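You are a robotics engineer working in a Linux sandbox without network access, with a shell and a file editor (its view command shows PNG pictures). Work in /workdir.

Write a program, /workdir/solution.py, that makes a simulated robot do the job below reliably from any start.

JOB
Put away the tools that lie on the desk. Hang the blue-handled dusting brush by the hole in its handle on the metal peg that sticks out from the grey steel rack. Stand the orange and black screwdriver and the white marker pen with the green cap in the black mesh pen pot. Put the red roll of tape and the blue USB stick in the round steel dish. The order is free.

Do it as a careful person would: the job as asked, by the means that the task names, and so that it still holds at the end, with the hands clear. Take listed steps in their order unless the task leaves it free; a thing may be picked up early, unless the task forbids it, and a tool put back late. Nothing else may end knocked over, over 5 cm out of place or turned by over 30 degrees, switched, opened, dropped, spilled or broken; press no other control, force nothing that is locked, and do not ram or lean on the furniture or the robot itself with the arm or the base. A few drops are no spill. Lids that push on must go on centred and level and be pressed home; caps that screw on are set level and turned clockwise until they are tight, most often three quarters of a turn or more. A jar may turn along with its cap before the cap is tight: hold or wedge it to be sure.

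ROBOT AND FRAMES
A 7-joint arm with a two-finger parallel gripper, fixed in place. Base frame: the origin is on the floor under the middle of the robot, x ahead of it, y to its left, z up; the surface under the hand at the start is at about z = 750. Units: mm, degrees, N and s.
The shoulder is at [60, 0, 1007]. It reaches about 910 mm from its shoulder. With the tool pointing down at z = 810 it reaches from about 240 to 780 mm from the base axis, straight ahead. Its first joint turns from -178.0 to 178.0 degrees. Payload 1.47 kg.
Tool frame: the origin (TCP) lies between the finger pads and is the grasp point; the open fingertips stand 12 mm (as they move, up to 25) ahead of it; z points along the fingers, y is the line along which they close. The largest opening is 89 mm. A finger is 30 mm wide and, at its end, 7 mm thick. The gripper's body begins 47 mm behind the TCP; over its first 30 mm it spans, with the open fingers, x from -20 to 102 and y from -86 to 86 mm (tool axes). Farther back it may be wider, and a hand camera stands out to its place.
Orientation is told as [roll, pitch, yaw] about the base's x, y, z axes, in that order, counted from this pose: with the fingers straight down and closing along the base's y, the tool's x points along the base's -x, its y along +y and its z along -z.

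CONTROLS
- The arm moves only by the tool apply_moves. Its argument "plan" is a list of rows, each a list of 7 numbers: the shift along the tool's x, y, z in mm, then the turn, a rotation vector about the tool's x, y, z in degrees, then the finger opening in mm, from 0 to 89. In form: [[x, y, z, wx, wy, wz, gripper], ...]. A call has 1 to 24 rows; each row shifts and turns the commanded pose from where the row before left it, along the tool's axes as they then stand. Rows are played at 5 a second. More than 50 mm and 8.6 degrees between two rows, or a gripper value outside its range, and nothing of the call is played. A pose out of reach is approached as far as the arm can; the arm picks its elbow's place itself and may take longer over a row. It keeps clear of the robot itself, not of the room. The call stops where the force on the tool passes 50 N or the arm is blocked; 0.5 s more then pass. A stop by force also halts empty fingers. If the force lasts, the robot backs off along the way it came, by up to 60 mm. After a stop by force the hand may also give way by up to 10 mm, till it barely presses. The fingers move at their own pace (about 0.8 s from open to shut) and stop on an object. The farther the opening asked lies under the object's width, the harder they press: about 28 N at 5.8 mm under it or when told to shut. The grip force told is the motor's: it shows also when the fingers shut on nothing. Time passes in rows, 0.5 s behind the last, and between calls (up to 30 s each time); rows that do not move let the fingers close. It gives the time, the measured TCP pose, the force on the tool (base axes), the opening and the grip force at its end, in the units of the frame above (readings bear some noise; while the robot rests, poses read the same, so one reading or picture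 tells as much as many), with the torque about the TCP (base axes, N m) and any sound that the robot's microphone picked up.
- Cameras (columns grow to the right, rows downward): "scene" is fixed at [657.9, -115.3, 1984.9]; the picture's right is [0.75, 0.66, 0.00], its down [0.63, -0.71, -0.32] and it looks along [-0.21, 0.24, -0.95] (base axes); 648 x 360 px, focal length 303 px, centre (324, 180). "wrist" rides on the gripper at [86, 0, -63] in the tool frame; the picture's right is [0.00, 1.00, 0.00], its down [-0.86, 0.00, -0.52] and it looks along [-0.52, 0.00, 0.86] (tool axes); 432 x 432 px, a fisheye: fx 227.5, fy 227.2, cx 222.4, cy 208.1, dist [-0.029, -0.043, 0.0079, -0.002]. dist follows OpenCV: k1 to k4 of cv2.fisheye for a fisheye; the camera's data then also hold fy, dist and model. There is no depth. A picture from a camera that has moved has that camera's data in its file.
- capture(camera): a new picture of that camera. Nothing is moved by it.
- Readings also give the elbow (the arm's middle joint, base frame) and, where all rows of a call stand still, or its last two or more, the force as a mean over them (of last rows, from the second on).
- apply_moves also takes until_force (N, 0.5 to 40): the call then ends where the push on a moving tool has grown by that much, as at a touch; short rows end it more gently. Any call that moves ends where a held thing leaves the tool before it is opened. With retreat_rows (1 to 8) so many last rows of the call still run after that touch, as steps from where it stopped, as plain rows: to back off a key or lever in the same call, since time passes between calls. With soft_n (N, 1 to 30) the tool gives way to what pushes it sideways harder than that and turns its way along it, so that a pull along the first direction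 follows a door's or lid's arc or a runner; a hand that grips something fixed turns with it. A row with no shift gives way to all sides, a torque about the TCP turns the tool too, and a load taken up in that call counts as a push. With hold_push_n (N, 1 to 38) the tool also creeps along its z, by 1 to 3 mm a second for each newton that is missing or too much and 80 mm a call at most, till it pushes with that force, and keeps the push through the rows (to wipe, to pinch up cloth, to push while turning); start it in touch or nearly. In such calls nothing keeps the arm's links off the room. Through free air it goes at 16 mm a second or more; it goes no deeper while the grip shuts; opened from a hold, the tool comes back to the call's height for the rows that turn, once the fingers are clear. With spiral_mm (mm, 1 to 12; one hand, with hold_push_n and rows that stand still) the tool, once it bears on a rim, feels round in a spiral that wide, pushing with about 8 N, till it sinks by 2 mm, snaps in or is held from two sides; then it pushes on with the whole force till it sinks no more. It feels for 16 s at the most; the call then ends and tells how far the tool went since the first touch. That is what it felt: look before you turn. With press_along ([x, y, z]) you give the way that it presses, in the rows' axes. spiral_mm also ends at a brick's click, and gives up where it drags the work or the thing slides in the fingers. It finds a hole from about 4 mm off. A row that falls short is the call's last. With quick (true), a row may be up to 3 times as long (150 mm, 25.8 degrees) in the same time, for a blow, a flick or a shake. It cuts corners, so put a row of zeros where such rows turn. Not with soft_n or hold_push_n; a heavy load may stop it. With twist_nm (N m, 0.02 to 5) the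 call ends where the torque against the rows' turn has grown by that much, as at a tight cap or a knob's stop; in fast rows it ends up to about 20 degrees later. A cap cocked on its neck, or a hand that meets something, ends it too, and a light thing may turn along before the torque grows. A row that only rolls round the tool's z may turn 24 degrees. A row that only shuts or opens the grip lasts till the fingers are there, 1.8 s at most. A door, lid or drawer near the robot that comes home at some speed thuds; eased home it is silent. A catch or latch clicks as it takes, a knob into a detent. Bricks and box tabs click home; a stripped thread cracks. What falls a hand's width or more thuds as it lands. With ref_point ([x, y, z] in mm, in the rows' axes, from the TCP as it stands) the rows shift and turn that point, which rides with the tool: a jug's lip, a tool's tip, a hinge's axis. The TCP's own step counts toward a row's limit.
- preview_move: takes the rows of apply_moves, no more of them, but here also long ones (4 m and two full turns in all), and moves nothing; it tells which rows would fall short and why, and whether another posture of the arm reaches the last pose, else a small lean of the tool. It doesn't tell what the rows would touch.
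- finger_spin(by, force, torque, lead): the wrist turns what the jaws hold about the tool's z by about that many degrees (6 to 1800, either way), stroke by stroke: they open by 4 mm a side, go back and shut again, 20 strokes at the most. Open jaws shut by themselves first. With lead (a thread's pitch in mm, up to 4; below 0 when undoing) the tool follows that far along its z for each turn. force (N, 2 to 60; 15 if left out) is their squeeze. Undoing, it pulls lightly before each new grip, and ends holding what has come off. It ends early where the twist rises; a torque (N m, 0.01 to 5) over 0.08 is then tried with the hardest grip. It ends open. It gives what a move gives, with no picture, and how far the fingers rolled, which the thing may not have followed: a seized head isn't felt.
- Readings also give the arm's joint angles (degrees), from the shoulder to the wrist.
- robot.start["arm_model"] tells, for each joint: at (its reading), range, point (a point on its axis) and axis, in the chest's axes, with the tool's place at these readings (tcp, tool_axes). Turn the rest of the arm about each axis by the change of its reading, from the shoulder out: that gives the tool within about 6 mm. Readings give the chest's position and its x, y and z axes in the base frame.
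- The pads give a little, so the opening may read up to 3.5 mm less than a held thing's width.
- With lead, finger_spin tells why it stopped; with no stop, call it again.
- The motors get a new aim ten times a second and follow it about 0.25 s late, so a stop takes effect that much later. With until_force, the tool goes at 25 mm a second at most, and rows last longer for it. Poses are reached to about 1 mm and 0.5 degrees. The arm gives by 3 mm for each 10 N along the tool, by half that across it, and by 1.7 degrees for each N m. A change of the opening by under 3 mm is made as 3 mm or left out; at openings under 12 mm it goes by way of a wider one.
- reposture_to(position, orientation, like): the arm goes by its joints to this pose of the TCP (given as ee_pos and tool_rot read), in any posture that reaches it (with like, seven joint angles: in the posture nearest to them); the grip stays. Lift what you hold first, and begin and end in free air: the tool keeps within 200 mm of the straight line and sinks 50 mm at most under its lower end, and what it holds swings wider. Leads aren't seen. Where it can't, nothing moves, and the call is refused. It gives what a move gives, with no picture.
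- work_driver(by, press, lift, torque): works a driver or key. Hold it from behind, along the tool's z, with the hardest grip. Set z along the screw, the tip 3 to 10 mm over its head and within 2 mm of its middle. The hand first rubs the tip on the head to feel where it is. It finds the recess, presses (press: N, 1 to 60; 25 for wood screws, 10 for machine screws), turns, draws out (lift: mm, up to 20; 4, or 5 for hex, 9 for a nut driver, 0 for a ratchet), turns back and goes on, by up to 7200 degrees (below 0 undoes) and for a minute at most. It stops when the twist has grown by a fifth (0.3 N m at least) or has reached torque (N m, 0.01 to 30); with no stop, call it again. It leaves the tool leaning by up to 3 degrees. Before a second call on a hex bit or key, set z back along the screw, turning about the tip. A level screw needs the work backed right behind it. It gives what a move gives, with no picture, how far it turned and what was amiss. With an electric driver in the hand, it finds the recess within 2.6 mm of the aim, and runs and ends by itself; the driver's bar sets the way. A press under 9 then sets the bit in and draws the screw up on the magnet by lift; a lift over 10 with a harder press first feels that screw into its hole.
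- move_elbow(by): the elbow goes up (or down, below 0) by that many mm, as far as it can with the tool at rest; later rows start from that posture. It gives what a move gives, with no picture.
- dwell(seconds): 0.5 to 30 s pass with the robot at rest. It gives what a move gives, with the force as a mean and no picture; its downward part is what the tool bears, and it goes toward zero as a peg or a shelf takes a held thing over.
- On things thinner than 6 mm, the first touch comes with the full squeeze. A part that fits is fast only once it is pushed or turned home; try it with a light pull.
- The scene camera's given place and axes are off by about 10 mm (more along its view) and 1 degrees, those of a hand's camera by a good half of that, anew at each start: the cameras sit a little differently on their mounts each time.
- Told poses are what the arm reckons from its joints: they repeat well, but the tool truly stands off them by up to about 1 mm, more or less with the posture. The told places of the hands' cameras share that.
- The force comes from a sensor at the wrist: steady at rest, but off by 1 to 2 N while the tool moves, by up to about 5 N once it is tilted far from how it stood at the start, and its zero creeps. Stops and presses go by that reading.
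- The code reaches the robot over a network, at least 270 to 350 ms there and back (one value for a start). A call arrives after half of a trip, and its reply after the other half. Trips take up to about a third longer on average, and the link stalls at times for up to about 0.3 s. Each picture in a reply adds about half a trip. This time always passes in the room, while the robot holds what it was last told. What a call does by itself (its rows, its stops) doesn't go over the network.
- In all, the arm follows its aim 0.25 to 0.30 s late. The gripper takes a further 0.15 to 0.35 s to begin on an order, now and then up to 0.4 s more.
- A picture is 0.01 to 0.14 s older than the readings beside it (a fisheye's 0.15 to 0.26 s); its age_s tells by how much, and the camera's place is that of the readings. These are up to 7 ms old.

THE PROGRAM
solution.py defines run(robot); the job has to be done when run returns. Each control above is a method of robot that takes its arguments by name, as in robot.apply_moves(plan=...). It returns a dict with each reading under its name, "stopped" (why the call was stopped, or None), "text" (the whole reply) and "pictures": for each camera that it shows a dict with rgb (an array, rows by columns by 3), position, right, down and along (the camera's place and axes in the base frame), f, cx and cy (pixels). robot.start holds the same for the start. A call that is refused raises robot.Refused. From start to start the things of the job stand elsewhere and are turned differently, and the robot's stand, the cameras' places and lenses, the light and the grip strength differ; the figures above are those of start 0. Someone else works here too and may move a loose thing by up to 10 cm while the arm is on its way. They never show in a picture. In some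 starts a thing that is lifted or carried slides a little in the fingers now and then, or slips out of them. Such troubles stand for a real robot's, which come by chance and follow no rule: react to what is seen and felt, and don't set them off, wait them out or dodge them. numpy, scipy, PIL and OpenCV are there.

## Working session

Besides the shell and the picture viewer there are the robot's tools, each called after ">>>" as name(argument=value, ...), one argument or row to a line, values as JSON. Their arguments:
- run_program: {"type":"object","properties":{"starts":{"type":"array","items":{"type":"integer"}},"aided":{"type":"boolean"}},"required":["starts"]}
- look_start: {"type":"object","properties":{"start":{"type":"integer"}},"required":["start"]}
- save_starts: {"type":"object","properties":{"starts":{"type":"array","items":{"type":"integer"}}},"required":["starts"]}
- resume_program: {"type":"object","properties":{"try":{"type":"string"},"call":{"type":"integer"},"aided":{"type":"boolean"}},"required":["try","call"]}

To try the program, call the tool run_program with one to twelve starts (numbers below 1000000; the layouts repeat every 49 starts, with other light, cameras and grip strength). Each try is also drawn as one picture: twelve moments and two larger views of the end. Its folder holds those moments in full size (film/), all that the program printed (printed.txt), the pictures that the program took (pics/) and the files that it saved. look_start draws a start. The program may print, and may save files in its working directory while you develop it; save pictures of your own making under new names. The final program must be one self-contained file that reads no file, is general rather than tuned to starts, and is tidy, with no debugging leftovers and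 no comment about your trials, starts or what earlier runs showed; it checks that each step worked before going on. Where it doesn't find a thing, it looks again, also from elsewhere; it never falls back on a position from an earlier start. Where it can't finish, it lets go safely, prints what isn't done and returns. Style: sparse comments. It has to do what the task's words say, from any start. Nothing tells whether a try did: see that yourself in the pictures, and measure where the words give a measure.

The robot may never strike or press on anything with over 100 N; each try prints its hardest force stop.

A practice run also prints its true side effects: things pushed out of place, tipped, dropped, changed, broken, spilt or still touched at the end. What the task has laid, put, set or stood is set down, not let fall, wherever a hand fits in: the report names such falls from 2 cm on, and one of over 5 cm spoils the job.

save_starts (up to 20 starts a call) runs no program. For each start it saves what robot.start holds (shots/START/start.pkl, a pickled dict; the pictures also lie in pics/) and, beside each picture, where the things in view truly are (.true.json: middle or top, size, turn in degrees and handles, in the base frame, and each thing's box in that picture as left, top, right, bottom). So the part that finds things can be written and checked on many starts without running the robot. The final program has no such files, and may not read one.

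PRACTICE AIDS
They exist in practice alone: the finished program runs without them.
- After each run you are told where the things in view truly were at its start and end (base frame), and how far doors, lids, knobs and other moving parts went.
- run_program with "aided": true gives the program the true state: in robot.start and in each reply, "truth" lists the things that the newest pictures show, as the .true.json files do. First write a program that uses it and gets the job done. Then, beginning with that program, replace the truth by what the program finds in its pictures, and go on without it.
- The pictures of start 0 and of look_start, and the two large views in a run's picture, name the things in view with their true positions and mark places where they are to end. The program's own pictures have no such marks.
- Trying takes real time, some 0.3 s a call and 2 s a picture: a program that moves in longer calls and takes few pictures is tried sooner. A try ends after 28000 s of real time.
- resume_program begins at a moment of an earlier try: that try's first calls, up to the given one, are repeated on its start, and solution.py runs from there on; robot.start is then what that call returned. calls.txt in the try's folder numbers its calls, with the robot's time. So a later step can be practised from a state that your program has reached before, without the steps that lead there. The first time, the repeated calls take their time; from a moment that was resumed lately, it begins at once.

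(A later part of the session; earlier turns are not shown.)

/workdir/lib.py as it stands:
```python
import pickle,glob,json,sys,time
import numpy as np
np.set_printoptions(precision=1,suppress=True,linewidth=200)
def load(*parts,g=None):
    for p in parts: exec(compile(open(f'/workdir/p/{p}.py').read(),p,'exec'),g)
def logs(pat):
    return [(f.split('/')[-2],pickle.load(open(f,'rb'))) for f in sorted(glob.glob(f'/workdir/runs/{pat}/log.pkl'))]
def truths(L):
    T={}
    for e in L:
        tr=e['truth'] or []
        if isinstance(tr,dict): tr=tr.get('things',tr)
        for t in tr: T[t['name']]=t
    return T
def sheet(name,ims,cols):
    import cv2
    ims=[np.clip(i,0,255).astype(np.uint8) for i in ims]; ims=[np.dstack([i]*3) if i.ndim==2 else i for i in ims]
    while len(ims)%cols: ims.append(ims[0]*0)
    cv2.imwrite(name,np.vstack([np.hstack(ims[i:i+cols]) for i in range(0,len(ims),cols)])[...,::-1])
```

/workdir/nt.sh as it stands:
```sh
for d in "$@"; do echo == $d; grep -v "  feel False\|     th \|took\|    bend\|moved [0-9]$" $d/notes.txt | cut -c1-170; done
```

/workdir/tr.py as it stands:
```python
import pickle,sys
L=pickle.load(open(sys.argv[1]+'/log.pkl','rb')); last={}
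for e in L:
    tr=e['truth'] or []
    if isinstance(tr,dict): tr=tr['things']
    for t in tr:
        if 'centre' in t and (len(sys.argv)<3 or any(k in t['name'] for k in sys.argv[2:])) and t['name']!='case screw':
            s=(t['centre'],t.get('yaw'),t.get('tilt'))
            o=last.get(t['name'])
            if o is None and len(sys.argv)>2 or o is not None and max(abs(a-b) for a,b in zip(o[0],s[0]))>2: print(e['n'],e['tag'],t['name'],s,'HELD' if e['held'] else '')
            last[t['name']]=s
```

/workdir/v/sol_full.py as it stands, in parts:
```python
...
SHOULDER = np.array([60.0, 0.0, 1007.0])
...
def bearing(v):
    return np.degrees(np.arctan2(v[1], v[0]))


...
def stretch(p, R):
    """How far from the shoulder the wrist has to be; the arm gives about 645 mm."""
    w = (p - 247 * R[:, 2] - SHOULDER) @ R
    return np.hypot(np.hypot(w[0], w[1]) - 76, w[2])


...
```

>>> run_program(
  starts=[4,5,6,8,19,30],
  aided=true,
)

```text
start 4: the program ran to its end; ended at 527 s after 265 calls; force stops 0; side effects: none; picture: runs/027_start4/film.png
truly, at the start (base frame, mm): dusting brush middle [434.0, -186.0, 758.0], turned -79.0 degrees; rack peg top [600.0, 80.0, 1124.0], turned -90.0 degrees; cross screwdriver middle [450.0, -422.0, 765.0], turned 100.0 degrees; pen pot middle [587.0, -248.0, 799.0], turned 94.0 degrees; marker pen middle [544.0, -647.0, 759.0], turned 73.0 degrees; insulating tape middle [439.0, -576.0, 759.0], turned -89.0 degrees; steel parts dish middle [690.0, -115.0, 771.0], turned -90.0 degrees; usb stick middle [518.0, -126.0, 754.0], turned -102.0 degrees; flat screwdriver middle [720.0, 230.0, 1295.0], turned -90.0 degrees
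truly, at the end (base frame, mm): dusting brush middle [574.0, 80.0, 1020.0], turned -177.0 degrees; rack peg top [600.0, 80.0, 1124.0], turned -90.0 degrees; cross screwdriver middle [598.0, -237.0, 845.0], turned -106.0 degrees; pen pot middle [587.0, -249.0, 799.0], turned 94.0 degrees; marker pen middle [583.0, -253.0, 816.0], turned -115.0 degrees; insulating tape middle [665.0, -118.0, 773.0], turned 40.0 degrees; steel parts dish middle [690.0, -115.0, 771.0], turned -90.0 degrees; usb stick middle [725.0, -122.0, 768.0], turned -90.0 degrees; paper ball middle [788.0, -38.0, 768.0]; patch lead middle [702.0, -291.0, 753.0]; left patch plug middle [768.0, -290.0, 757.0], turned -90.0 degrees; desk lamp middle [916.0, -100.0, 978.0], turned -70.0 degrees; microfibre cloth middle [878.0, -258.0, 751.0], its own corners [[800.0, -184.0, 751.0], [806.0, -331.0, 751.0], [953.0, -329.0, 751.0], [947.0, -182.0, 751.0]], 100% lying open; right patch plug middle [768.0, -390.0, 757.0], turned -90.0 degrees; desk lamp switch middle [999.0, -119.0, 772.0], slid to -0.0 (shut 0.0, open 2.0); hard drive middle [692.0, -485.0, 760.0], turned -89.0 degrees
truly, parts that move: desk lamp switch slides from 0 (shut) to 2 (open) mm: -0 at the start, -0 to -0 on the way, -0 at the end; dock clone button slides from 0 (shut) to 2 (open) mm: -0 at the start, -0 to -0 on the way, -0 at the end; label print button slides from 0 (shut) to 2 (open) mm: -0 at the start, -0 to -0 on the way, -0 at the end; cable test button slides from 0 (shut) to 2 (open) mm: -0 at the start, -0 to -0 on the way, -0 at the end; cable tester power switch slides from 0 (shut) to 12 (open) mm: 0 at the start, 0 to 0 on the way, 0 at the end
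Trouble: the USB stick is not between the fingers
Trouble: the arm fell short (stopped in row 9: the held thing left the tool; the commanded pose is now the measured one)
Trouble: the marker does not reach the pot's floor

start 5: the program ran to its end; ended at 461 s after 236 calls; force stops 0; side effects: none; picture: runs/027_start5/film.png
truly, at the start (base frame, mm): dusting brush middle [405.0, 229.0, 758.0], turned -60.0 degrees; rack peg top [368.0, 481.0, 1124.0], turned -45.0 degrees; cross screwdriver middle [661.0, -67.0, 765.0], turned -103.0 degrees; pen pot middle [604.0, 143.0, 799.0], turned -125.0 degrees; marker pen middle [799.0, -106.0, 759.0], turned -139.0 degrees; insulating tape middle [721.0, 85.0, 759.0], turned -45.0 degrees; steel parts dish middle [569.0, 407.0, 771.0], turned -45.0 degrees; usb stick middle [542.0, 234.0, 754.0], turned -32.0 degrees
truly, at the end (base frame, mm): dusting brush middle [349.0, 462.0, 1020.0], turned -135.0 degrees; rack peg top [368.0, 481.0, 1124.0], turned -45.0 degrees; cross screwdriver middle [594.0, 129.0, 846.0], turned 90.0 degrees; pen pot middle [604.0, 143.0, 799.0], turned -125.0 degrees; marker pen middle [606.0, 149.0, 815.0], turned 81.0 degrees; insulating tape middle [555.0, 384.0, 773.0], turned 1.0 degrees; steel parts dish middle [569.0, 407.0, 771.0], turned -45.0 degrees; usb stick middle [578.0, 441.0, 768.0], turned -15.0 degrees; case screw middle [560.0, 423.0, 768.0], turned -25.0 degrees; paper ball middle [584.0, 531.0, 768.0]; patch lead middle [702.0, 291.0, 753.0]; left patch plug middle [748.0, 338.0, 757.0], turned -45.0 degrees; microfibre cloth middle [803.0, 440.0, 751.0], its own corners [[695.0, 436.0, 751.0], [804.0, 336.0, 751.0], [906.0,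 442.0, 751.0], [798.0, 542.0, 751.0]], 100% lying open; desk lamp middle [724.0, 573.0, 978.0], turned -22.0 degrees; right patch plug middle [819.0, 268.0, 757.0], turned -45.0 degrees; desk lamp switch middle [795.0, 621.0, 772.0], slid to -0.0 (shut 0.0, open 2.0)
truly, parts that move: desk lamp switch slides from 0 (shut) to 2 (open) mm: -0 at the start, -0 to -0 on the way, -0 at the end; cable tester power switch slides from 0 (shut) to 12 (open) mm: 0 at the start, 0 to 0 on the way, 0 at the end; cable test button slides from 0 (shut) to 2 (open) mm: -0 at the start, -0 to -0 on the way, -0 at the end; label print button slides from 0 (shut) to 2 (open) mm: -0 at the start, -0 to -0 on the way, -0 at the end; dock clone button slides from 0 (shut) to 2 (open) mm: -0 at the start, -0 to -0 on the way, -0 at the end; dock test button slides from 0 (shut) to 2 (open) mm: -0 at the start, -0 to -0 on the way, -0 at the end; dock erase button slides from 0 (shut) to 2 (open) mm: -0 at the start, -0 to -0 on the way, -0 at the end
Trouble: the arm fell short (stopped in row 5: the held thing left the tool; the commanded pose is now the measured one)

start 6: the program ran to its end; ended at 584 s after 287 calls; force stops 0; side effects: none; picture: runs/027_start6/film.png
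truly, at the start (base frame, mm): dusting brush middle [380.0, 233.0, 758.0], turned -109.0 degrees; rack peg top [368.0, 481.0, 1124.0], turned -45.0 degrees; cross screwdriver middle [619.0, -12.0, 765.0], turned -46.0 degrees; pen pot middle [561.0, 164.0, 799.0], turned -28.0 degrees; marker pen middle [822.0, -79.0, 759.0], turned -41.0 degrees; insulating tape middle [754.0, 42.0, 759.0], turned 27.0 degrees; steel parts dish middle [569.0, 407.0, 771.0], turned -45.0 degrees; usb stick middle [503.0, 215.0, 754.0], turned -136.0 degrees
truly, at the end (base frame, mm): dusting brush middle [349.0, 462.0, 1020.0], turned -136.0 degrees; rack peg top [368.0, 481.0, 1124.0], turned -45.0 degrees; cross screwdriver middle [554.0, 178.0, 844.0], turned -46.0 degrees; pen pot middle [560.0, 164.0, 799.0], turned -28.0 degrees; marker pen middle [569.0, 149.0, 820.0], turned 130.0 degrees; insulating tape middle [567.0, 432.0, 773.0], turned 104.0 degrees; steel parts dish middle [569.0, 407.0, 771.0], turned -45.0 degrees; usb stick middle [566.0, 374.0, 770.0], turned -1.0 degrees; paper ball middle [584.0, 531.0, 768.0]; patch lead middle [702.0, 291.0, 753.0]; left patch plug middle [748.0, 338.0, 757.0], turned -45.0 degrees; microfibre cloth middle [803.0, 440.0, 751.0], its own corners [[695.0, 436.0, 751.0], [804.0, 336.0, 751.0], [906.0, 442.0, 751.0], [798.0, 542.0, 751.0]], 100% lying open; desk lamp middle [718.0, 577.0, 978.0], turned -25.0 degrees; right patch plug middle [819.0, 268.0, 757.0], turned -45.0 degrees; desk lamp switch middle [791.0, 623.0, 772.0], slid to -0.0 (shut 0.0, open 2.0); hard drive middle [832.0, 147.0, 760.0], turned -43.0 degrees
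truly, parts that move: desk lamp switch slides from 0 (shut) to 2 (open) mm: -0 at the start, -0 to -0 on the way, -0 at the end; cable test button slides from 0 (shut) to 2 (open) mm: -0 at the start, -0 to -0 on the way, -0 at the end; cable tester power switch slides from 0 (shut) to 12 (open) mm: 0 at the start, 0 to 0 on the way, 0 at the end; label print button slides from 0 (shut) to 2 (open) mm: -0 at the start, -0 to -0 on the way, -0 at the end; dock clone button slides from 0 (shut) to 2 (open) mm: -0 at the start, -0 to -0 on the way, -0 at the end
Trouble: the tape is not between the fingers
Trouble: the arm fell short (stopped in row 5: the held thing left the tool; the commanded pose is now the measured one)
Trouble: the arm fell short (stopped in row 5: the held thing left the tool; the commanded pose is now the measured one)
Trouble: the marker does not reach the pot's floor

start 8: the program ran to its end; ended at 408 s after 208 calls; force stops 0; side effects: none; picture: runs/027_start8/film.png
truly, at the start (base frame, mm): dusting brush middle [409.0, 275.0, 758.0], turned 138.0 degrees; rack peg top [403.0, 516.0, 1124.0], turned -45.0 degrees; cross screwdriver middle [709.0, -44.0, 765.0], turned 139.0 degrees; pen pot middle [722.0, 125.0, 799.0], turned -30.0 degrees; marker pen middle [521.0, 67.0, 759.0], turned -41.0 degrees; insulating tape middle [784.0, 0.0, 759.0], turned 133.0 degrees; steel parts dish middle [604.0, 442.0, 771.0], turned -45.0 degrees; usb stick middle [499.0, 289.0, 754.0], turned 178.0 degrees
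truly, at the end (base frame, mm): dusting brush middle [376.0, 490.0, 1021.0], turned -137.0 degrees; rack peg top [403.0, 516.0, 1124.0], turned -45.0 degrees; cross screwdriver middle [716.0, 109.0, 845.0], turned 103.0 degrees; pen pot middle [721.0, 125.0, 799.0], turned -31.0 degrees; marker pen middle [722.0, 134.0, 817.0], turned -106.0 degrees; insulating tape middle [590.0, 420.0, 773.0], turned 163.0 degrees; steel parts dish middle [604.0, 442.0, 771.0], turned -45.0 degrees; usb stick middle [599.0, 477.0, 768.0], turned -179.0 degrees; case screw middle [600.0, 421.0, 768.0], turned 55.0 degrees; case screw middle [631.0, 444.0, 768.0], turned 170.0 degrees; paper ball middle [619.0, 566.0, 768.0]; patch lead middle [738.0, 327.0, 753.0]; left patch plug middle [783.0, 374.0, 757.0], turned -45.0 degrees; microfibre cloth middle [838.0, 475.0, 751.0], its own corners [[731.0, 471.0, 751.0], [839.0, 371.0, 751.0], [942.0, 477.0, 751.0], [833.0, 577.0, 751.0]], 100% lying open; desk lamp middle [753.0, 613.0, 978.0], turned -25.0 degrees; right patch plug middle [854.0, 303.0, 757.0], turned -45.0 degrees
truly, parts that move: desk lamp switch slides from 0 (shut) to 2 (open) mm: -0 at the start, -0 to -0 on the way, -0 at the end; label print button slides from 0 (shut) to 2 (open) mm: -0 at the start, -0 to -0 on the way, -0 at the end; cable test button slides from 0 (shut) to 2 (open) mm: -0 at the start, -0 to -0 on the way, -0 at the end; cable tester power switch slides from 0 (shut) to 12 (open) mm: 0 at the start, 0 to 0 on the way, 0 at the end; dock clone button slides from 0 (shut) to 2 (open) mm: -0 at the start, -0 to -0 on the way, -0 at the end; dock test button slides from 0 (shut) to 2 (open) mm: -0 at the start, -0 to -0 on the way, -0 at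 the end

start 19: the program ran to its end; ended at 620 s after 315 calls; force stops 0; side effects: paint brush on the floor; picture: runs/027_start19/film.png
truly, at the start (base frame, mm): dusting brush middle [396.0, 284.0, 758.0], turned -147.0 degrees; rack peg top [368.0, 481.0, 1124.0], turned -45.0 degrees; cross screwdriver middle [689.0, -150.0, 765.0], turned 132.0 degrees; pen pot middle [544.0, 35.0, 799.0], turned -122.0 degrees; marker pen middle [615.0, 184.0, 759.0], turned 149.0 degrees; insulating tape middle [827.0, -82.0, 759.0], turned 52.0 degrees; steel parts dish middle [569.0, 407.0, 771.0], turned -45.0 degrees; usb stick middle [494.0, 207.0, 754.0], turned 57.0 degrees
truly, at the end (base frame, mm): rack peg top [368.0, 481.0, 1124.0], turned -45.0 degrees; cross screwdriver middle [531.0, 46.0, 845.0], turned -73.0 degrees; pen pot middle [544.0, 35.0, 799.0], turned -122.0 degrees; marker pen middle [546.0, 30.0, 815.0], turned -64.0 degrees; insulating tape middle [552.0, 387.0, 773.0], turned 96.0 degrees; steel parts dish middle [569.0, 407.0, 771.0], turned -45.0 degrees; usb stick middle [588.0, 437.0, 768.0], turned -15.0 degrees; paper ball middle [584.0, 531.0, 768.0]; patch lead middle [702.0, 291.0, 753.0]; left patch plug middle [748.0, 338.0, 757.0], turned -45.0 degrees; microfibre cloth middle [803.0, 440.0, 751.0], its own corners [[695.0, 436.0, 751.0], [804.0, 336.0, 751.0], [906.0, 442.0, 751.0], [798.0, 542.0, 751.0]], 100% lying open; desk lamp middle [718.0, 577.0, 978.0], turned -25.0 degrees; right patch plug middle [819.0, 268.0, 757.0], turned -45.0 degrees; desk lamp switch middle [791.0, 623.0, 772.0], slid to -0.0 (shut 0.0, open 2.0); hard drive middle [832.0, 147.0, 760.0], turned -43.0 degrees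; cable tester power switch middle [925.0, 308.0, 783.0], slid to 0.0 (shut 0.0, open 12.0)
truly, parts that move: desk lamp switch slides from 0 (shut) to 2 (open) mm: -0 at the start, -0 to -0 on the way, -0 at the end; cable test button slides from 0 (shut) to 2 (open) mm: -0 at the start, -0 to -0 on the way, -0 at the end; cable tester power switch slides from 0 (shut) to 12 (open) mm: 0 at the start, 0 to 0 on the way, 0 at the end; dock clone button slides from 0 (shut) to 2 (open) mm: -0 at the start, -0 to -0 on the way, -0 at the end; label print button slides from 0 (shut) to 2 (open) mm: -0 at the start, -0 to -0 on the way, -0 at the end; dock test button slides from 0 (shut) to 2 (open) mm: -0 at the start, -0 to -0 on the way, -0 at the end; dock erase button slides from 0 (shut) to 2 (open) mm: -0 at the start, -0 to -0 on the way, -0 at the end
Trouble: the brush is not in its place
Trouble: the arm fell short (None)
Trouble: the brush is nowhere to be seen
Not put away: brush

start 30: the program ran to its end; ended at 544 s after 268 calls; force stops 0; side effects: none; picture: runs/027_start30/film.png
truly, at the start (base frame, mm): dusting brush middle [578.0, 241.0, 758.0], turned 41.0 degrees; rack peg top [403.0, 516.0, 1124.0], turned -45.0 degrees; cross screwdriver middle [631.0, -30.0, 765.0], turned 136.0 degrees; pen pot middle [624.0, 159.0, 799.0], turned -46.0 degrees; marker pen middle [750.0, 60.0, 759.0], turned 22.0 degrees; insulating tape middle [856.0, 18.0, 759.0], turned -146.0 degrees; steel parts dish middle [605.0, 442.0, 771.0], turned -45.0 degrees; usb stick middle [517.0, 374.0, 754.0], turned -72.0 degrees
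truly, at the end (base frame, mm): dusting brush middle [385.0, 498.0, 1020.0], turned -138.0 degrees; rack peg top [403.0, 516.0, 1124.0], turned -45.0 degrees; cross screwdriver middle [608.0, 166.0, 845.0], turned -58.0 degrees; pen pot middle [624.0, 159.0, 799.0], turned -46.0 degrees; marker pen middle [631.0, 153.0, 816.0], turned 136.0 degrees; insulating tape middle [630.0, 472.0, 779.0], turned -94.0 degrees; steel parts dish middle [614.0, 448.0, 771.0], turned -41.0 degrees; usb stick middle [574.0, 451.0, 768.0], turned 105.0 degrees
truly, parts that move: desk lamp switch slides from 0 (shut) to 2 (open) mm: -0 at the start, -0 to -0 on the way, -0 at the end; cable test button slides from 0 (shut) to 2 (open) mm: -0 at the start, -0 to -0 on the way, -0 at the end; cable tester power switch slides from 0 (shut) to 12 (open) mm: 0 at the start, 0 to 0 on the way, 0 at the end; label print button slides from 0 (shut) to 2 (open) mm: -0 at the start, -0 to -0 on the way, -0 at the end; dock clone button slides from 0 (shut) to 2 (open) mm: -0 at the start, -0 to -0 on the way, -0 at the end
Trouble: the USB stick is not between the fingers
Trouble: the brush has slipped out
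Trouble: the arm fell short (None)
```

```bash
cd /workdir; grep -v "follow\|specks" runs/027_start19/notes.txt | sed -n '/peg \[/,/hunt/p' | cut -c1-170 | head -90; python3 tr.py runs/027_start19 brush
```

```text
[70] peg [-0.6 -2.2 -0.4]
[71] grasp brush -40.5 lean [ 0. -0.] yaw 180 open 48 bite 6.5 stretch 402 twist -7
[78]   feel False z 777.1 F [-0.   0.1 -0.1]
[80] took brush w 25.2
[84]    in hand [2.7 0.1 0.7] tilt 46 vs 46 w 25.2
[87]    in hand [2.2 0.6 1.8] tilt 51 vs 46 w 25.2
[87]   end score 9.9
[87] peg [-0.2  0.  -1.4] hole [62.3  0.2  5.5]
[88]     th [-62.1  -0.2 -24.7] F [ 0.2 -1.  -0.3]
[89]     th [-61.8   0.  -23.6] F [-0.  -0.8 -0.5]
[90]     th [-62.6   0.6 -22.1] F [ 0.1 -0.9 -0.8]
[91]     th [-61.7   0.2 -20.4] F [ 0.2 -0.9 -0.7]
[92]     th [-62.2   0.5 -19.1] F [ 0.2 -0.7 -0.7]
[93]     th [-62.1   0.1 -17.2] F [ 0.  -1.  -0.8]
[94]     th [-62.2   0.4 -15.7] F [ 0.1 -0.9 -0.6]
[95]     th [-62.7  -0.3 -14.7] F [ 0.1 -0.8 -0.6]
[96]     th [-62.5   0.3 -12.7] F [ 0.3 -1.1 -1. ]
[97]     th [-62.3  -0.1 -12.2] F [-1.6 -1.7 -2.5]
[98]     th [-62.4  -0.3 -13.1] F [ 0.  -0.8 -0.8]
[99]     th [-62.8   0.3 -11.6] F [ 0.1 -1.1 -0.8]
[100]     th [-62.5  -0.5 -10. ] F [ 0.1 -0.8 -0.7]
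[101]     th [-62.7  -0.   -8.6] F [-0.3 -1.2 -0.7]
[102]     th [-62.8  -0.1  -6.9] F [ 0.1 -1.2 -0.9]
[103]     th [-62.5  -0.6  -5.1] F [ 0.2 -0.7 -0.7]
[104]     th [-62.5  -0.4  -4.4] F [-0.8 -1.1 -1.4]
[105]     th [-62.5  -0.5  -4.1] F [-0.3 -1.4 -3.2]
[106]     th [-62.5  -0.4  -4. ] F [-0.1 -4.2 -3.9]
[107]     th [-62.4  -0.2  -4. ] F [ 0.7  1.2 -3.8]
[108]     th [-62.4  -0.4  -4. ] F [ 2.1 -0.2 -2.8]
[109]     bend [ -0.9 -29.8 -57.1] pitch 47 F [ -2.3   0.5 -14.8] 25.2
[110]     bend [ -0.3 -28.1 -58.1] pitch 47 F [ -2.    1.8 -17.6] 25.2
[111]     bend [ -1.2 -27.8 -58.4] pitch 47 F [ -3.2   0.5 -19.9] 25.2
[112]     bend [ -0.4 -27.9 -58.4] pitch 47 F [ -2.5   1.3 -18.8] 25.2
[113]     bend [ -1.4 -27.6 -58.5] pitch 47 F [ -2.    0.9 -18.8] 25.2
[114]     bend [ -0.6 -27.4 -58.5] pitch 47 F [ -3.    1.8 -19.2] 25.2
[115]     bend [ -1.2 -27.3 -58.4] pitch 47 F [ -3.8   0.5 -19.3] 25.2
[116]     bend [ -0.3 -27.2 -58.5] pitch 47 F [ -2.7   1.1 -18.7] 25.2
[117]     bend [ -1.3 -27.3 -58.5] pitch 47 F [ -3.1   0.1 -18.4] 25.2
[118]     bend [ -0.4 -26.8 -58.6] pitch 47 F [ -3.    1.4 -20.3] 25.2
[119]     bend [ -1.2 -27.2 -58.7] pitch 47 F [ -2.8   0.  -19.5] 25.2
[120]     bend [ -0.3 -27.  -58.6] pitch 47 F [ -2.    1.1 -17.8] 25.5
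[121]     bend [ -1.2 -26.8 -58.4] pitch 47 F [ -3.9   1.2 -19.1] 25.5
[122]     bend [ -0.1 -26.7 -58.7] pitch 47 F [ -2.3   1.1 -19.3] 25.5
[123]     bend [ -0.8 -26.7 -58.7] pitch 47 F [ -2.9   0.4 -19.8] 25.5
[124]     bend [ -0.2 -26.6 -58.7] pitch 47 F [ -3.3   1.7 -20.4] 25.5
[125]     bend [ -0.9 -26.6 -58.7] pitch 47 F [ -2.    0.9 -18.5] 25.5
[126]     bend [  0.1 -26.6 -58.8] pitch 47 F [ -3.3   1.  -19.9] 25.5
[127]     bend [ -1.5 -26.3 -59.1] pitch 47 F [ -2.    1.4 -18.4] 25.5
[128]     bend [ -0.1 -26.6 -58.8] pitch 47 F [ -2.3   1.4 -19.1] 25.5
[129]     bend [ -1.2 -26.1 -58.9] pitch 47 F [ -1.9   1.  -18.8] 25.5
[130]     bend [ -0.2 -26.3 -59. ] pitch 47 F [ -1.9   1.4 -19. ] 25.5
[131]     bend [ -0.9 -26.2 -59. ] pitch 47 F [ -2.6   0.4 -19.5] 25.5
[132]     bend [ -0.4 -26.  -59.1] pitch 47 F [ -2.7   1.8 -19.8] 25.5
[133]     bend [ -1.3 -26.  -59.1] pitch 47 F [ -2.5   1.3 -19.6] 25.5
[134]     bend [ -0.5 -25.8 -59.2] pitch 47 F [ -3.2   1.4 -20.1] 25.5
[135]     bend [ -1.2 -25.5 -59.4] pitch 47 F [ -3.3   0.8 -19.9] 25.5
[136]     bend [ -0.2 -25.3 -59.2] pitch 47 F [ -1.7   1.7 -18.9] 25.5
[137]     bend [ -0.9 -25.4 -59.1] pitch 47 F [ -2.    0.6 -18.1] 25.5
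[138]     bend [ -0.4 -25.2 -59.3] pitch 47 F [ -2.7   1.8 -19.6] 25.5
[140]     bend [ -1.4 -23.7 -60. ] pitch 49 F [ -1.7   1.3 -21.1] 25.5
[141]     bend [ -0.5 -23.6 -60. ] pitch 49 F [ -1.9   1.7 -21.2] 25.5
[142]     bend [ -0.9 -23.5 -60. ] pitch 49 F [ -0.9   0.2 -19.8] 25.5
[143]     bend [ -0.4 -23.3 -60.1] pitch 49 F [ -1.4   1.8 -20. ] 25.5
[144]     bend [ -0.7 -23.3 -60.4] pitch 49 F [ -1.4   0.8 -19.7] 25.5
[146]     bend [ -0.2 -22.2 -60.8] pitch 50 F [ -0.1   1.5 -19.4] 25.5
[147]     bend [ -1.2 -21.9 -60.8] pitch 51 F [  0.1   0.4 -18.8] 25.5
[148]     bend [ -0.5 -20.9 -61.4] pitch 51 F [  1.6   1.4 -19. ] 25.5
[150]     bend [ -1.4 -19.5 -61.9] pitch 53 F [  1.4   0.  -18.8] 25.5
[152]     bend [ -0.4 -17.6 -62.3] pitch 55 F [  4.    1.8 -18.4] 25.5
[154]     bend [ -1.1 -15.6 -62.9] pitch 57 F [  5.8   0.6 -17.5] 25.5
[156]     bend [ -0.6 -13.5 -63.7] pitch 58 F [  6.7   1.3 -18.3] 25.5
[158]     bend [ -1.1 -10.2 -64.3] pitch 61 F [ 10.1   0.5 -17.4] 25.5
[160]     bend [ -0.8  -6.7 -64.8] pitch 64 F [ 12.7  -0.1 -15.9] 25.5
[162]     bend [ -0.7  -2.7 -65.4] pitch 67 F [ 15.9   0.6 -17.3] 25.5
[164]     bend [ -0.8   1.2 -65.4] pitch 71 F [ 20.4  -0.1 -16.5] 25.5
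[165]     bend [ -1.1   1.7 -65.4] pitch 71 F [ 20.    1.2 -17.8] 25.5
[166]     bend [ -0.6   2.9 -65.5] pitch 72 F [ 21.4   0.7 -16.5] 25.5
[167] let go at [ 325.9  439.7 1060.4] lean 69 J [  3. -26.  62. 154.  17. -25.  12.]
[175] !! FAILED in put_away the brush is not in its place [ 332.9  233.1 1090.5] [ 71. -65. -46. 156.  13.  39. -66.]
[176] let go at [ 332.9  233.1 1090.5] lean 62 J [ 71. -65. -46. 156.  13.  39. -66.]
[192] !! FAILED in hunt the arm fell short (None) [ 316.   203.1 1031.5] [ 164.   55. -153.  150.   51.   78.  -63.]
0 start dusting brush ([396.0, 284.0, 758.0], -147.0, 0) 
84 aim_at_peg dusting brush ([248.0, 410.0, 1084.0], -136.0, 46) HELD
87 aim_at_peg dusting brush ([293.0, 360.0, 1082.0], -136.0, 51) HELD
172 inspect_peg dusting brush ([392.0, 466.0, 8.0], -141.0, 179) 
```

```bash
cd /workdir && ./nt.sh runs/027_start{4,6,30} | grep -v "^\[[0-9]*\] inspect\|mount\|end score" | cut -c1-200
```

```text
== runs/027_start4
[16] grasp tape 0 lean [-10.   6.] yaw -120 open 82 bite 7.5 stretch 591 twist -63
[28]    in hand [ 1.9  0.3 -0.2] tilt 19 vs 19 w 61.2
[32]   feel True z 788.8 F [0.  0.5 0.3]
[33] let go at [ 663.4 -118.4  788.8] lean 12 J [ 15.  39. -30. 103.  36.  36. -35.]
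[39] grasp USB stick -5 lean [  0. -12.] yaw 0 open 38 bite 2.5 stretch 399 twist -88
[47] !! FAILED in take the USB stick is not between the fingers [ 520.8 -117.6  780.1] [ 52.  42. -64. 125.  38.  42.  67.]
[49] let go at [ 520.8 -117.5  780.1] lean 12 J [ 52.  42. -64. 125.  38.  42.  67.]
[60] grasp USB stick -5 lean [  0. -12.] yaw 0 open 38 bite 2.5 stretch 411 twist -100
[72]    in hand [ 2.9 -0.1  2.2] tilt 18 vs 18 w 17.8
[76]   feel True z 794.7 F [0.1 0.3 0.6]
[77] let go at [ 724.6 -112.4  794.7] lean 12 J [ 10.  54. -26.  71.  10.  57.  79.]
[91] peg [-1.2 -1.2  0.1]
[92] grasp brush -40.5 lean [ 0. -0.] yaw 180 open 48 bite 6.5 stretch 316 twist 123
[105]    in hand [2.2 0.1 0.3] tilt 46 vs 46 w 25.2
[108]    in hand [ 1.6 -0.5  0.2] tilt 46 vs 46 w 25.2
[108] peg [ 0.5  0.5 -1.5] hole [63.2  0.5 10.4]
[159] let go at [ 555.3   79.6 1062.7] lean 72 J [-31. -18.  48. 157.  19. -35.   2.]
[165] grasp marker 54 lean [-7. 36.] yaw 177 open 38 bite 5.2 stretch 607 twist -60
[176]    stopped: stopped in row 9: the held thing left the tool; the commanded pose is now the measured one
[176] !! FAILED in check_on the arm fell short (stopped in row 9: the held thing left the tool; the commanded pose is now the measured one) [ 564.4 -387.6  939.5] [  5.  
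[178] let go at [ 564.5 -387.7  939.7] lean 27 J [  5.  25. -44. 106.   5.  32.  31.]
[189] grasp marker 54 lean [ 0. 36.] yaw 180 open 38 bite 7.0 stretch 486 twist -39
[201]    in hand [ 0.2  0.  -1. ] tilt 18 vs 5 w 19.6
[204]    in hand [-0.3 -0.8 -0.6] tilt 72 vs 68 w 17.8
[205]    stopped: stopped in row 5: the held thing left the tool; the commanded pose is now the measured one
[206]   feel True z 963.3 F [-0.5 -0.1 -0. ]
[207] !! FAILED in stand_in_pot the marker does not reach the pot's floor [ 586.1 -276.6 1001.1] [-10.  15.  -9.  99. -33.  60. -93.]
[209] let go at [ 586.1 -276.6 1001. ] lean 32 J [-10.  15.  -9.  99. -33.  60. -93.]
[227] grasp screwdriver -58 lean [ -0. -14.] yaw 180 open 51 bite 13.5 stretch 600 twist -30
[239]    in hand [4.7 0.3 0.2] tilt 45 vs 45 w 32.9
[242]    in hand [3.7 0.2 1.1] tilt 65 vs 64 w 31.8
[244]   feel True z 905.7 F [-0.6  0.4 -0.1]
[245] let go at [ 607.2 -229.7  905.7] lean 50 J [ -32.   44.  -12.   73.   51.   93. -129.]
cpu 53
== runs/027_start6
[16] grasp tape 0 lean [  0. -12.] yaw 0 open 82 bite 7.5 stretch 572 twist -3
[24] !! FAILED in take the tape is not between the fingers [755.4  42.1 777.1] [-0. 50.  5. 80. -7. 39.  8.]
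[26] let go at [754.9  41.5 778. ] lean 12 J [-0. 49.  5. 80. -7. 40.  8.]
[37] grasp tape 0 lean [  0. -12.] yaw 0 open 82 bite 7.5 stretch 502 twist -6
[47]    stopped: stopped in row 5: the held thing left the tool; the commanded pose is now the measured one
[47] !! FAILED in check_on the arm fell short (stopped in row 5: the held thing left the tool; the commanded pose is now the measured one) [654.5  96.3 899.5] [  1.  20. 
[49] let go at [654.9  96.2 899.4] lean 14 J [  2.  20.   8. 107.  -4.  39.   7.]
[60] grasp USB stick 0 lean [12. -0.] yaw -90 open 78 bite 2.5 stretch 406 twist 108
[72]    in hand [-0.1 -0.3 -0.3] tilt 43 vs 43 w 58.4
[76]   feel True z 794.1 F [ 0.3 -0.4  0. ]
[77] let go at [566.  374.  794.1] lean 12 J [ 40.  38.  -7.  94.  21.  42. 110.]
[91] peg [-2.2  0.2  3.6]
[92] grasp brush -40.5 lean [ 0. -0.] yaw 180 open 48 bite 6.5 stretch 356 twist 33
[105]    in hand [ 0.4 -0.1  0.9] tilt 46 vs 46 w 25.5
[108]    in hand [-0.5  0.   0.2] tilt 46 vs 46 w 25.5
[108] peg [-1.1 -1.   0.9] hole [61.4 -0.2 10.3]
[159] let go at [ 335.7  450.8 1063.9] lean 72 J [ -63.   29.  128.  141. -126.   36.  116.]
[165] grasp marker -54 lean [  0. -36.] yaw 0 open 38 bite 7.0 stretch 547 twist -38
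[175]    stopped: stopped in row 5: the held thing left the tool; the commanded pose is now the measured one
[175] !! FAILED in check_on the arm fell short (stopped in row 5: the held thing left the tool; the commanded pose is now the measured one) [721.3  10.1 916.7] [-48.  55.
[177] let go at [721.5  10.1 916.7] lean 32 J [-48.  55.  77.  97. -88.  69.  79.]
[188] grasp marker -54 lean [  0. -36.] yaw 0 open 38 bite 7.0 stretch 518 twist -39
[200]    in hand [-0.3 -0.1 -0.3] tilt 10 vs 10 w 16.8
[203]    in hand [ 0.7  0.  -0.1] tilt 68 vs 68 w 16.8
[204]    stopped: stopped in row 7: the held thing left the tool; the commanded pose is now the measured one
[205]   feel True z 948.1 F [ 0.2 -0.5 -0.2]
[206] !! FAILED in stand_in_pot the marker does not reach the pot's floor [ 584.4  139.9 1003. ] [-46.  42.  94. 108. -73.  89. -73.]
[208] let go at [ 584.4  139.9 1002.9] lean 32 J [-46.  42.  94. 108. -73.  89. -73.]
[226] grasp screwdriver -58 lean [  0. -26.] yaw 0 open 51 bite 13.5 stretch 385 twist -49
[238]    in hand [-0.3 -0.1  0.2] tilt 3 vs 0 w 33.1
[241]    in hand [-0.1 -0.4  0.5] tilt 65 vs 64 w 33.1
[243]   feel True z 909.9 F [ 0.1 -0.9 -0.3]
[244] let go at [556.5 188.6 909.8] lean 38 J [-40.  61.  75.  85. -21.  86.  78.]
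[253] grasp tape 0 lean [  0. -12.] yaw 0 open 82 bite 7.5 stretch 512 twist -6
[265]    in hand [ 0.2 -0.   0.1] tilt 19 vs 19 w 60.7
[269]   feel True z 789.1 F [-0.  -0.5  0. ]
[270] let go at [567.7 431.9 789.1] lean 12 J [ -6.  73.  71.  80. -65.  64. -22.]
cpu 57
== runs/027_start30
[16] grasp tape 0 lean [  0. -28.] yaw 0 open 82 bite 7.5 stretch 610 twist -2
[28]    in hand [2.  0.7 1.2] tilt 5 vs 5 w 61.5
[32]   feel True z 800.0 F [ 0.7 -0.   0.9]
[33] let go at [617.2 461.9 799.9] lean 28 J [ 54.  48. -17.  88.  36.  21. -31.]
[39] grasp USB stick -5 lean [ 0. 12.] yaw 180 open 38 bite 2.5 stretch 497 twist 68
[47] !! FAILED in take the USB stick is not between the fingers [514.9 374.8 779.4] [ 44.  35.  -9. 102.  26.  42. -90.]
[49] let go at [515.  374.8 779.4] lean 12 J [ 44.  35.  -9. 102.  26.  42. -90.]
[60] grasp USB stick -5 lean [  0. -12.] yaw 0 open 38 bite 2.5 stretch 499 twist -114
[72]    in hand [1.6 0.7 0.9] tilt 21 vs 21 w 18.0
[76]   feel True z 794.4 F [ 0.8 -0.5  0.8]
[77] let go at [576.1 442.6 794.2] lean 12 J [ 24.  52.  21.  74.  -6.  52. -65.]
[91] peg [-3.7 -1.4 -2. ]
[92] SHIFT brush -80 lean [  0. -20.] yaw 0 open 51 bite 6.5 stretch 337 twist 18
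[101]    stopped: stopped in row 5: the held thing left the tool; the commanded pose is now the measured one
[101] !! FAILED in take the brush has slipped out [512.6 187.2 820.6] [-21.  13.  41. 140.  -4.  12. -19.]
[103] let go at [512.6 187.2 820.6] lean 20 J [-21.  13.  41. 140.  -4.  12. -19.]
[114] SHIFT brush -80 lean [ 0. -0.] yaw 0 open 51 bite 6.5 stretch 410 twist 16
[127]   feel True z 777.2 F [ 0.5 -0.3  0.3]
[128] let go at [489.4 163.  777.2] lean 0 J [-23.  24.  44. 130. -29.  36. -49.]
[131] grasp brush -40.5 lean [ 0. -0.] yaw 180 open 48 bite 6.5 stretch 399 twist -115
[146]    in hand [1.8 0.5 1. ] tilt 46 vs 46 w 25.2
[149]    in hand [1.3 0.8 0.5] tilt 46 vs 46 w 25.2
[149] peg [-1.6 -0.  -1.4] hole [62.7  0.1 11.9]
[199] let go at [ 372.3  487.5 1062.8] lean 72 J [-32. -26.  88. 143.   2. -31.  26.]
[205] grasp marker -54 lean [  0. -36.] yaw 0 open 38 bite 7.0 stretch 438 twist 18
[217]    in hand [2.5 2.3 1.3] tilt 5 vs 5 w 16.8
[220]    in hand [2.9 0.8 2.2] tilt 68 vs 68 w 16.8
[222]   feel True z 886.6 F [ 0.5 -0.1  0. ]
[223] let go at [627.7 154.5 886.6] lean 32 J [ 159.  -33. -126.  106.  -68.   64.  -70.]
[232] grasp screwdriver -58 lean [ -0. -14.] yaw 180 open 51 bite 13.5 stretch 590 twist -37
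[244]    in hand [ 6.2  0.8 -1.6] tilt 45 vs 45 w 33.3
[247]    in hand [ 5.3  0.6 -0.8] tilt 64 vs 64 w 33.3
[249]   feel True z 903.8 F [ 1.7 -0.8  0.5]
[250] let go at [596.  172.2 903.7] lean 50 J [ 142.  -56. -120.   83.    2.   78. -107.]
[268] !! FAILED in check_on the arm fell short (None) [ 298.3  285.1 1089.1] [ 175.   69. -152.  162.   88.   67.  -83.]
cpu 43
```

```bash
cd /workdir && python3 tr.py runs/027_start30 dish usb; python3 tr.py runs/027_start4 usb marker; python3 tr.py runs/027_start6 tape marker; cat > jt.py <<'EOF'
import pickle,sys,numpy as np
from lib import *
load('10_base',g=globals())
for f in sys.argv[1:]:
    L=pickle.load(open(f+'/log.pkl','rb')); print(f); last=None
    for e in L:
        s=e['state']; R=Rotation.from_euler('xyz',s['tool_rot'],degrees=True).as_matrix()*[-1,1,-1]; p=np.array(s['ee_pos'])
        J=np.round(s['joint angles']).astype(int)
        if last is None or abs(J[2]-last)>25: print('  ',e['n'],e['tag'],J,'elbow z %.0f'%s['elbow'][2],'stretch %.0f'%stretch(p,R),'bearing %.0f'%bearing(p-247*R[:,2]-SHOULDER)); last=J[2]
EOF
python3 jt.py runs/027_start{6,19,30}
```

```text
0 start steel parts dish ([605.0, 442.0, 771.0], -45.0, 0) 
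0 start usb stick ([517.0, 374.0, 754.0], -72.0, 0) 
53 survey steel parts dish ([614.0, 448.0, 771.0], -41.0, 0) 
53 survey usb stick ([463.0, 377.0, 754.0], -69.0, 0) 
72 check_on usb stick ([533.0, 385.0, 869.0], 39.0, 21) HELD
82 check_on usb stick ([574.0, 451.0, 768.0], 105.0, 0) 
0 start marker pen ([544.0, -647.0, 759.0], 73.0, 0) 
0 start usb stick ([518.0, -126.0, 754.0], -102.0, 0) 
53 survey usb stick ([533.0, -38.0, 754.0], -103.0, 0) 
72 check_on usb stick ([587.0, -94.0, 870.0], -10.0, 18) HELD
82 check_on usb stick ([725.0, -122.0, 768.0], -90.0, 0) 
182 survey marker pen ([575.0, -484.0, 759.0], 101.0, 18) 
201 check_on marker pen ([627.0, -154.0, 964.0], 164.0, 18) HELD
204 stand_in_pot marker pen ([586.0, -275.0, 939.0], -91.0, 72) HELD
214 survey marker pen ([589.0, -255.0, 816.0], -106.0, 70) 
250 check_on marker pen ([583.0, -253.0, 816.0], -115.0, 64) 
0 start marker pen ([822.0, -79.0, 759.0], -41.0, 0) 
0 start insulating tape ([754.0, 42.0, 759.0], 27.0, 0) 
30 survey insulating tape ([681.0, 63.0, 759.0], 18.0, 0) 
53 survey insulating tape ([691.0, 64.0, 759.0], 12.0, 0) 
181 survey marker pen ([793.0, -57.0, 759.0], -40.0, 0) 
200 check_on marker pen ([517.0, 255.0, 963.0], 30.0, 10) HELD
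203 stand_in_pot marker pen ([583.0, 143.0, 939.0], 137.0, 68) HELD
213 survey marker pen ([574.0, 153.0, 820.0], 135.0, 72) 
249 check_on marker pen ([569.0, 149.0, 820.0], 130.0, 72) 
265 check_on insulating tape ([480.0, 334.0, 877.0], 51.0, 19) HELD
275 check_on insulating tape ([567.0, 432.0, 773.0], 104.0, 0) 
runs/027_start6
   0 start [-41 -27  12  89   6 118 152] elbow z 1291 stretch 544 bearing -19
   95 hover_over [-56 -17  93 133  23  49 -50] elbow z 1287 stretch 372 bearing 39
   105 aim_at_peg [-75  35 154 135 -55  47  61] elbow z 1275 stretch 348 bearing 76
   168 hover_over [-39  62  67  83 -96  68  87] elbow z 1126 stretch 546 bearing 5
   181 survey [-75  57  94 106 -80  58  44] elbow z 1170 stretch 463 bearing -7
   187 survey [-73  55 124 138 -60  65  43] elbow z 1199 stretch 326 bearing 35
   191 hover_over [-38  53  60  91 -89  62  92] elbow z 1164 stretch 517 bearing 8
   200 check_on [-73  52 116 135 -64  58  45] elbow z 1207 stretch 338 bearing 29
   229 hover_over [-60  34  78 123 -73  59 104] elbow z 1242 stretch 391 bearing 13
   238 check_on [-73  52 116 135 -64  59  44] elbow z 1206 stretch 339 bearing 29
   241 stand_in_pot [-38  54  82  78 -15  95  84] elbow z 1175 stretch 574 bearing 9
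   249 check_on [-77  48 118 129 -60  60  42] elbow z 1221 stretch 371 bearing 24
   256 hover_over [-44  58  72  92 -65  64  41] elbow z 1150 stretch 518 bearing 6
   278 check_on [-77  48 118 130 -59  59  41] elbow z 1221 stretch 368 bearing 25
   287 check_on [-28  51  76 116 -88  40  55] elbow z 1180 stretch 416 bearing 39
runs/027_start19
   0 start [  90  -39  -43   91  -28  116 -140] elbow z 1259 stretch 530 bearing 8
   38 check_on [ 57  20 -16 122  27   6 -22] elbow z 1266 stretch 415 bearing 39
   74 hover_over [ 11  10  30 124  -7  48  12] elbow z 1287 stretch 416 bearing 40
   172 inspect_peg [ 54 -80 -14 175  18  28 -36] elbow z 1107 stretch 164 bearing 19
   175 inspect_peg [ 71 -65 -46 156  13  39 -66] elbow z 1164 stretch 262 bearing 3
   182 survey [ 122   22 -116  131   39   33  -28] elbow z 1287 stretch 372 bearing 10
   188 inspect_peg [ 173   84 -160  168   79   78  -76] elbow z 1084 stretch 164 bearing 19
   199 survey [ 136   15 -128  133   26   28  -18] elbow z 1298 stretch 371 bearing 10
   205 inspect_peg [ 172   84 -161  168   79   78  -77] elbow z 1085 stretch 164 bearing 18
   213 hover_over [106  60 -80 124  46  34  36] elbow z 1145 stretch 403 bearing 38
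   222 check_on [ 153   34 -141  144   33   44  -25] elbow z 1272 stretch 315 bearing 16
   249 check_on [ 66 -37 -44 143 -39  47  29] elbow z 1264 stretch 314 bearing 17
   252 stand_in_pot [103 -94 -79 107 -18  79 -74] elbow z 995 stretch 482 bearing -17
   260 check_on [ 58 -34 -40 137 -32  50  24] elbow z 1272 stretch 349 bearing 11
   278 hunt [ 104  -10 -112  124  -23   21   17] elbow z 1292 stretch 412 bearing -9
   291 survey [ 70 -18 -58 132 -30  30  21] elbow z 1294 stretch 372 bearing 10
   315 check_on [ 167  -30 -129  117  -66   18   47] elbow z 1243 stretch 417 bearing 39
runs/027_start30
   0 start [  93  -34  -46   85  -27  117 -141] elbow z 1269 stretch 550 bearing 10
   42 hover_over [ 46  26 -11 100  21  52 -84] elbow z 1247 stretch 507 bearing 35
   53 survey [ 29  27 -39  96  29  33 -19] elbow z 1250 stretch 520 bearing -4
   72 check_on [ 37  14   2 128  -3   4   2] elbow z 1278 stretch 396 bearing 39
   95 hover_over [-29   4  50 139  12  20 -31] elbow z 1297 stretch 345 bearing 19
   107 survey [-25  23  24  97 -17  30  11] elbow z 1258 stretch 517 bearing -4
   204 inspect_peg [ 66 -64 -22 170  12  14 -36] elbow z 1180 stretch 193 bearing 26
   208 hover_over [ 150  -27 -146  120    2    4  -27] elbow z 1248 stretch 433 bearing -2
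   244 check_on [ 134   20 -110  131   39   29  -28] elbow z 1289 stretch 373 bearing 26
   267 inspect_peg [ 175   70 -153  162   87   67  -82] elbow z 1152 stretch 192 bearing 26
```

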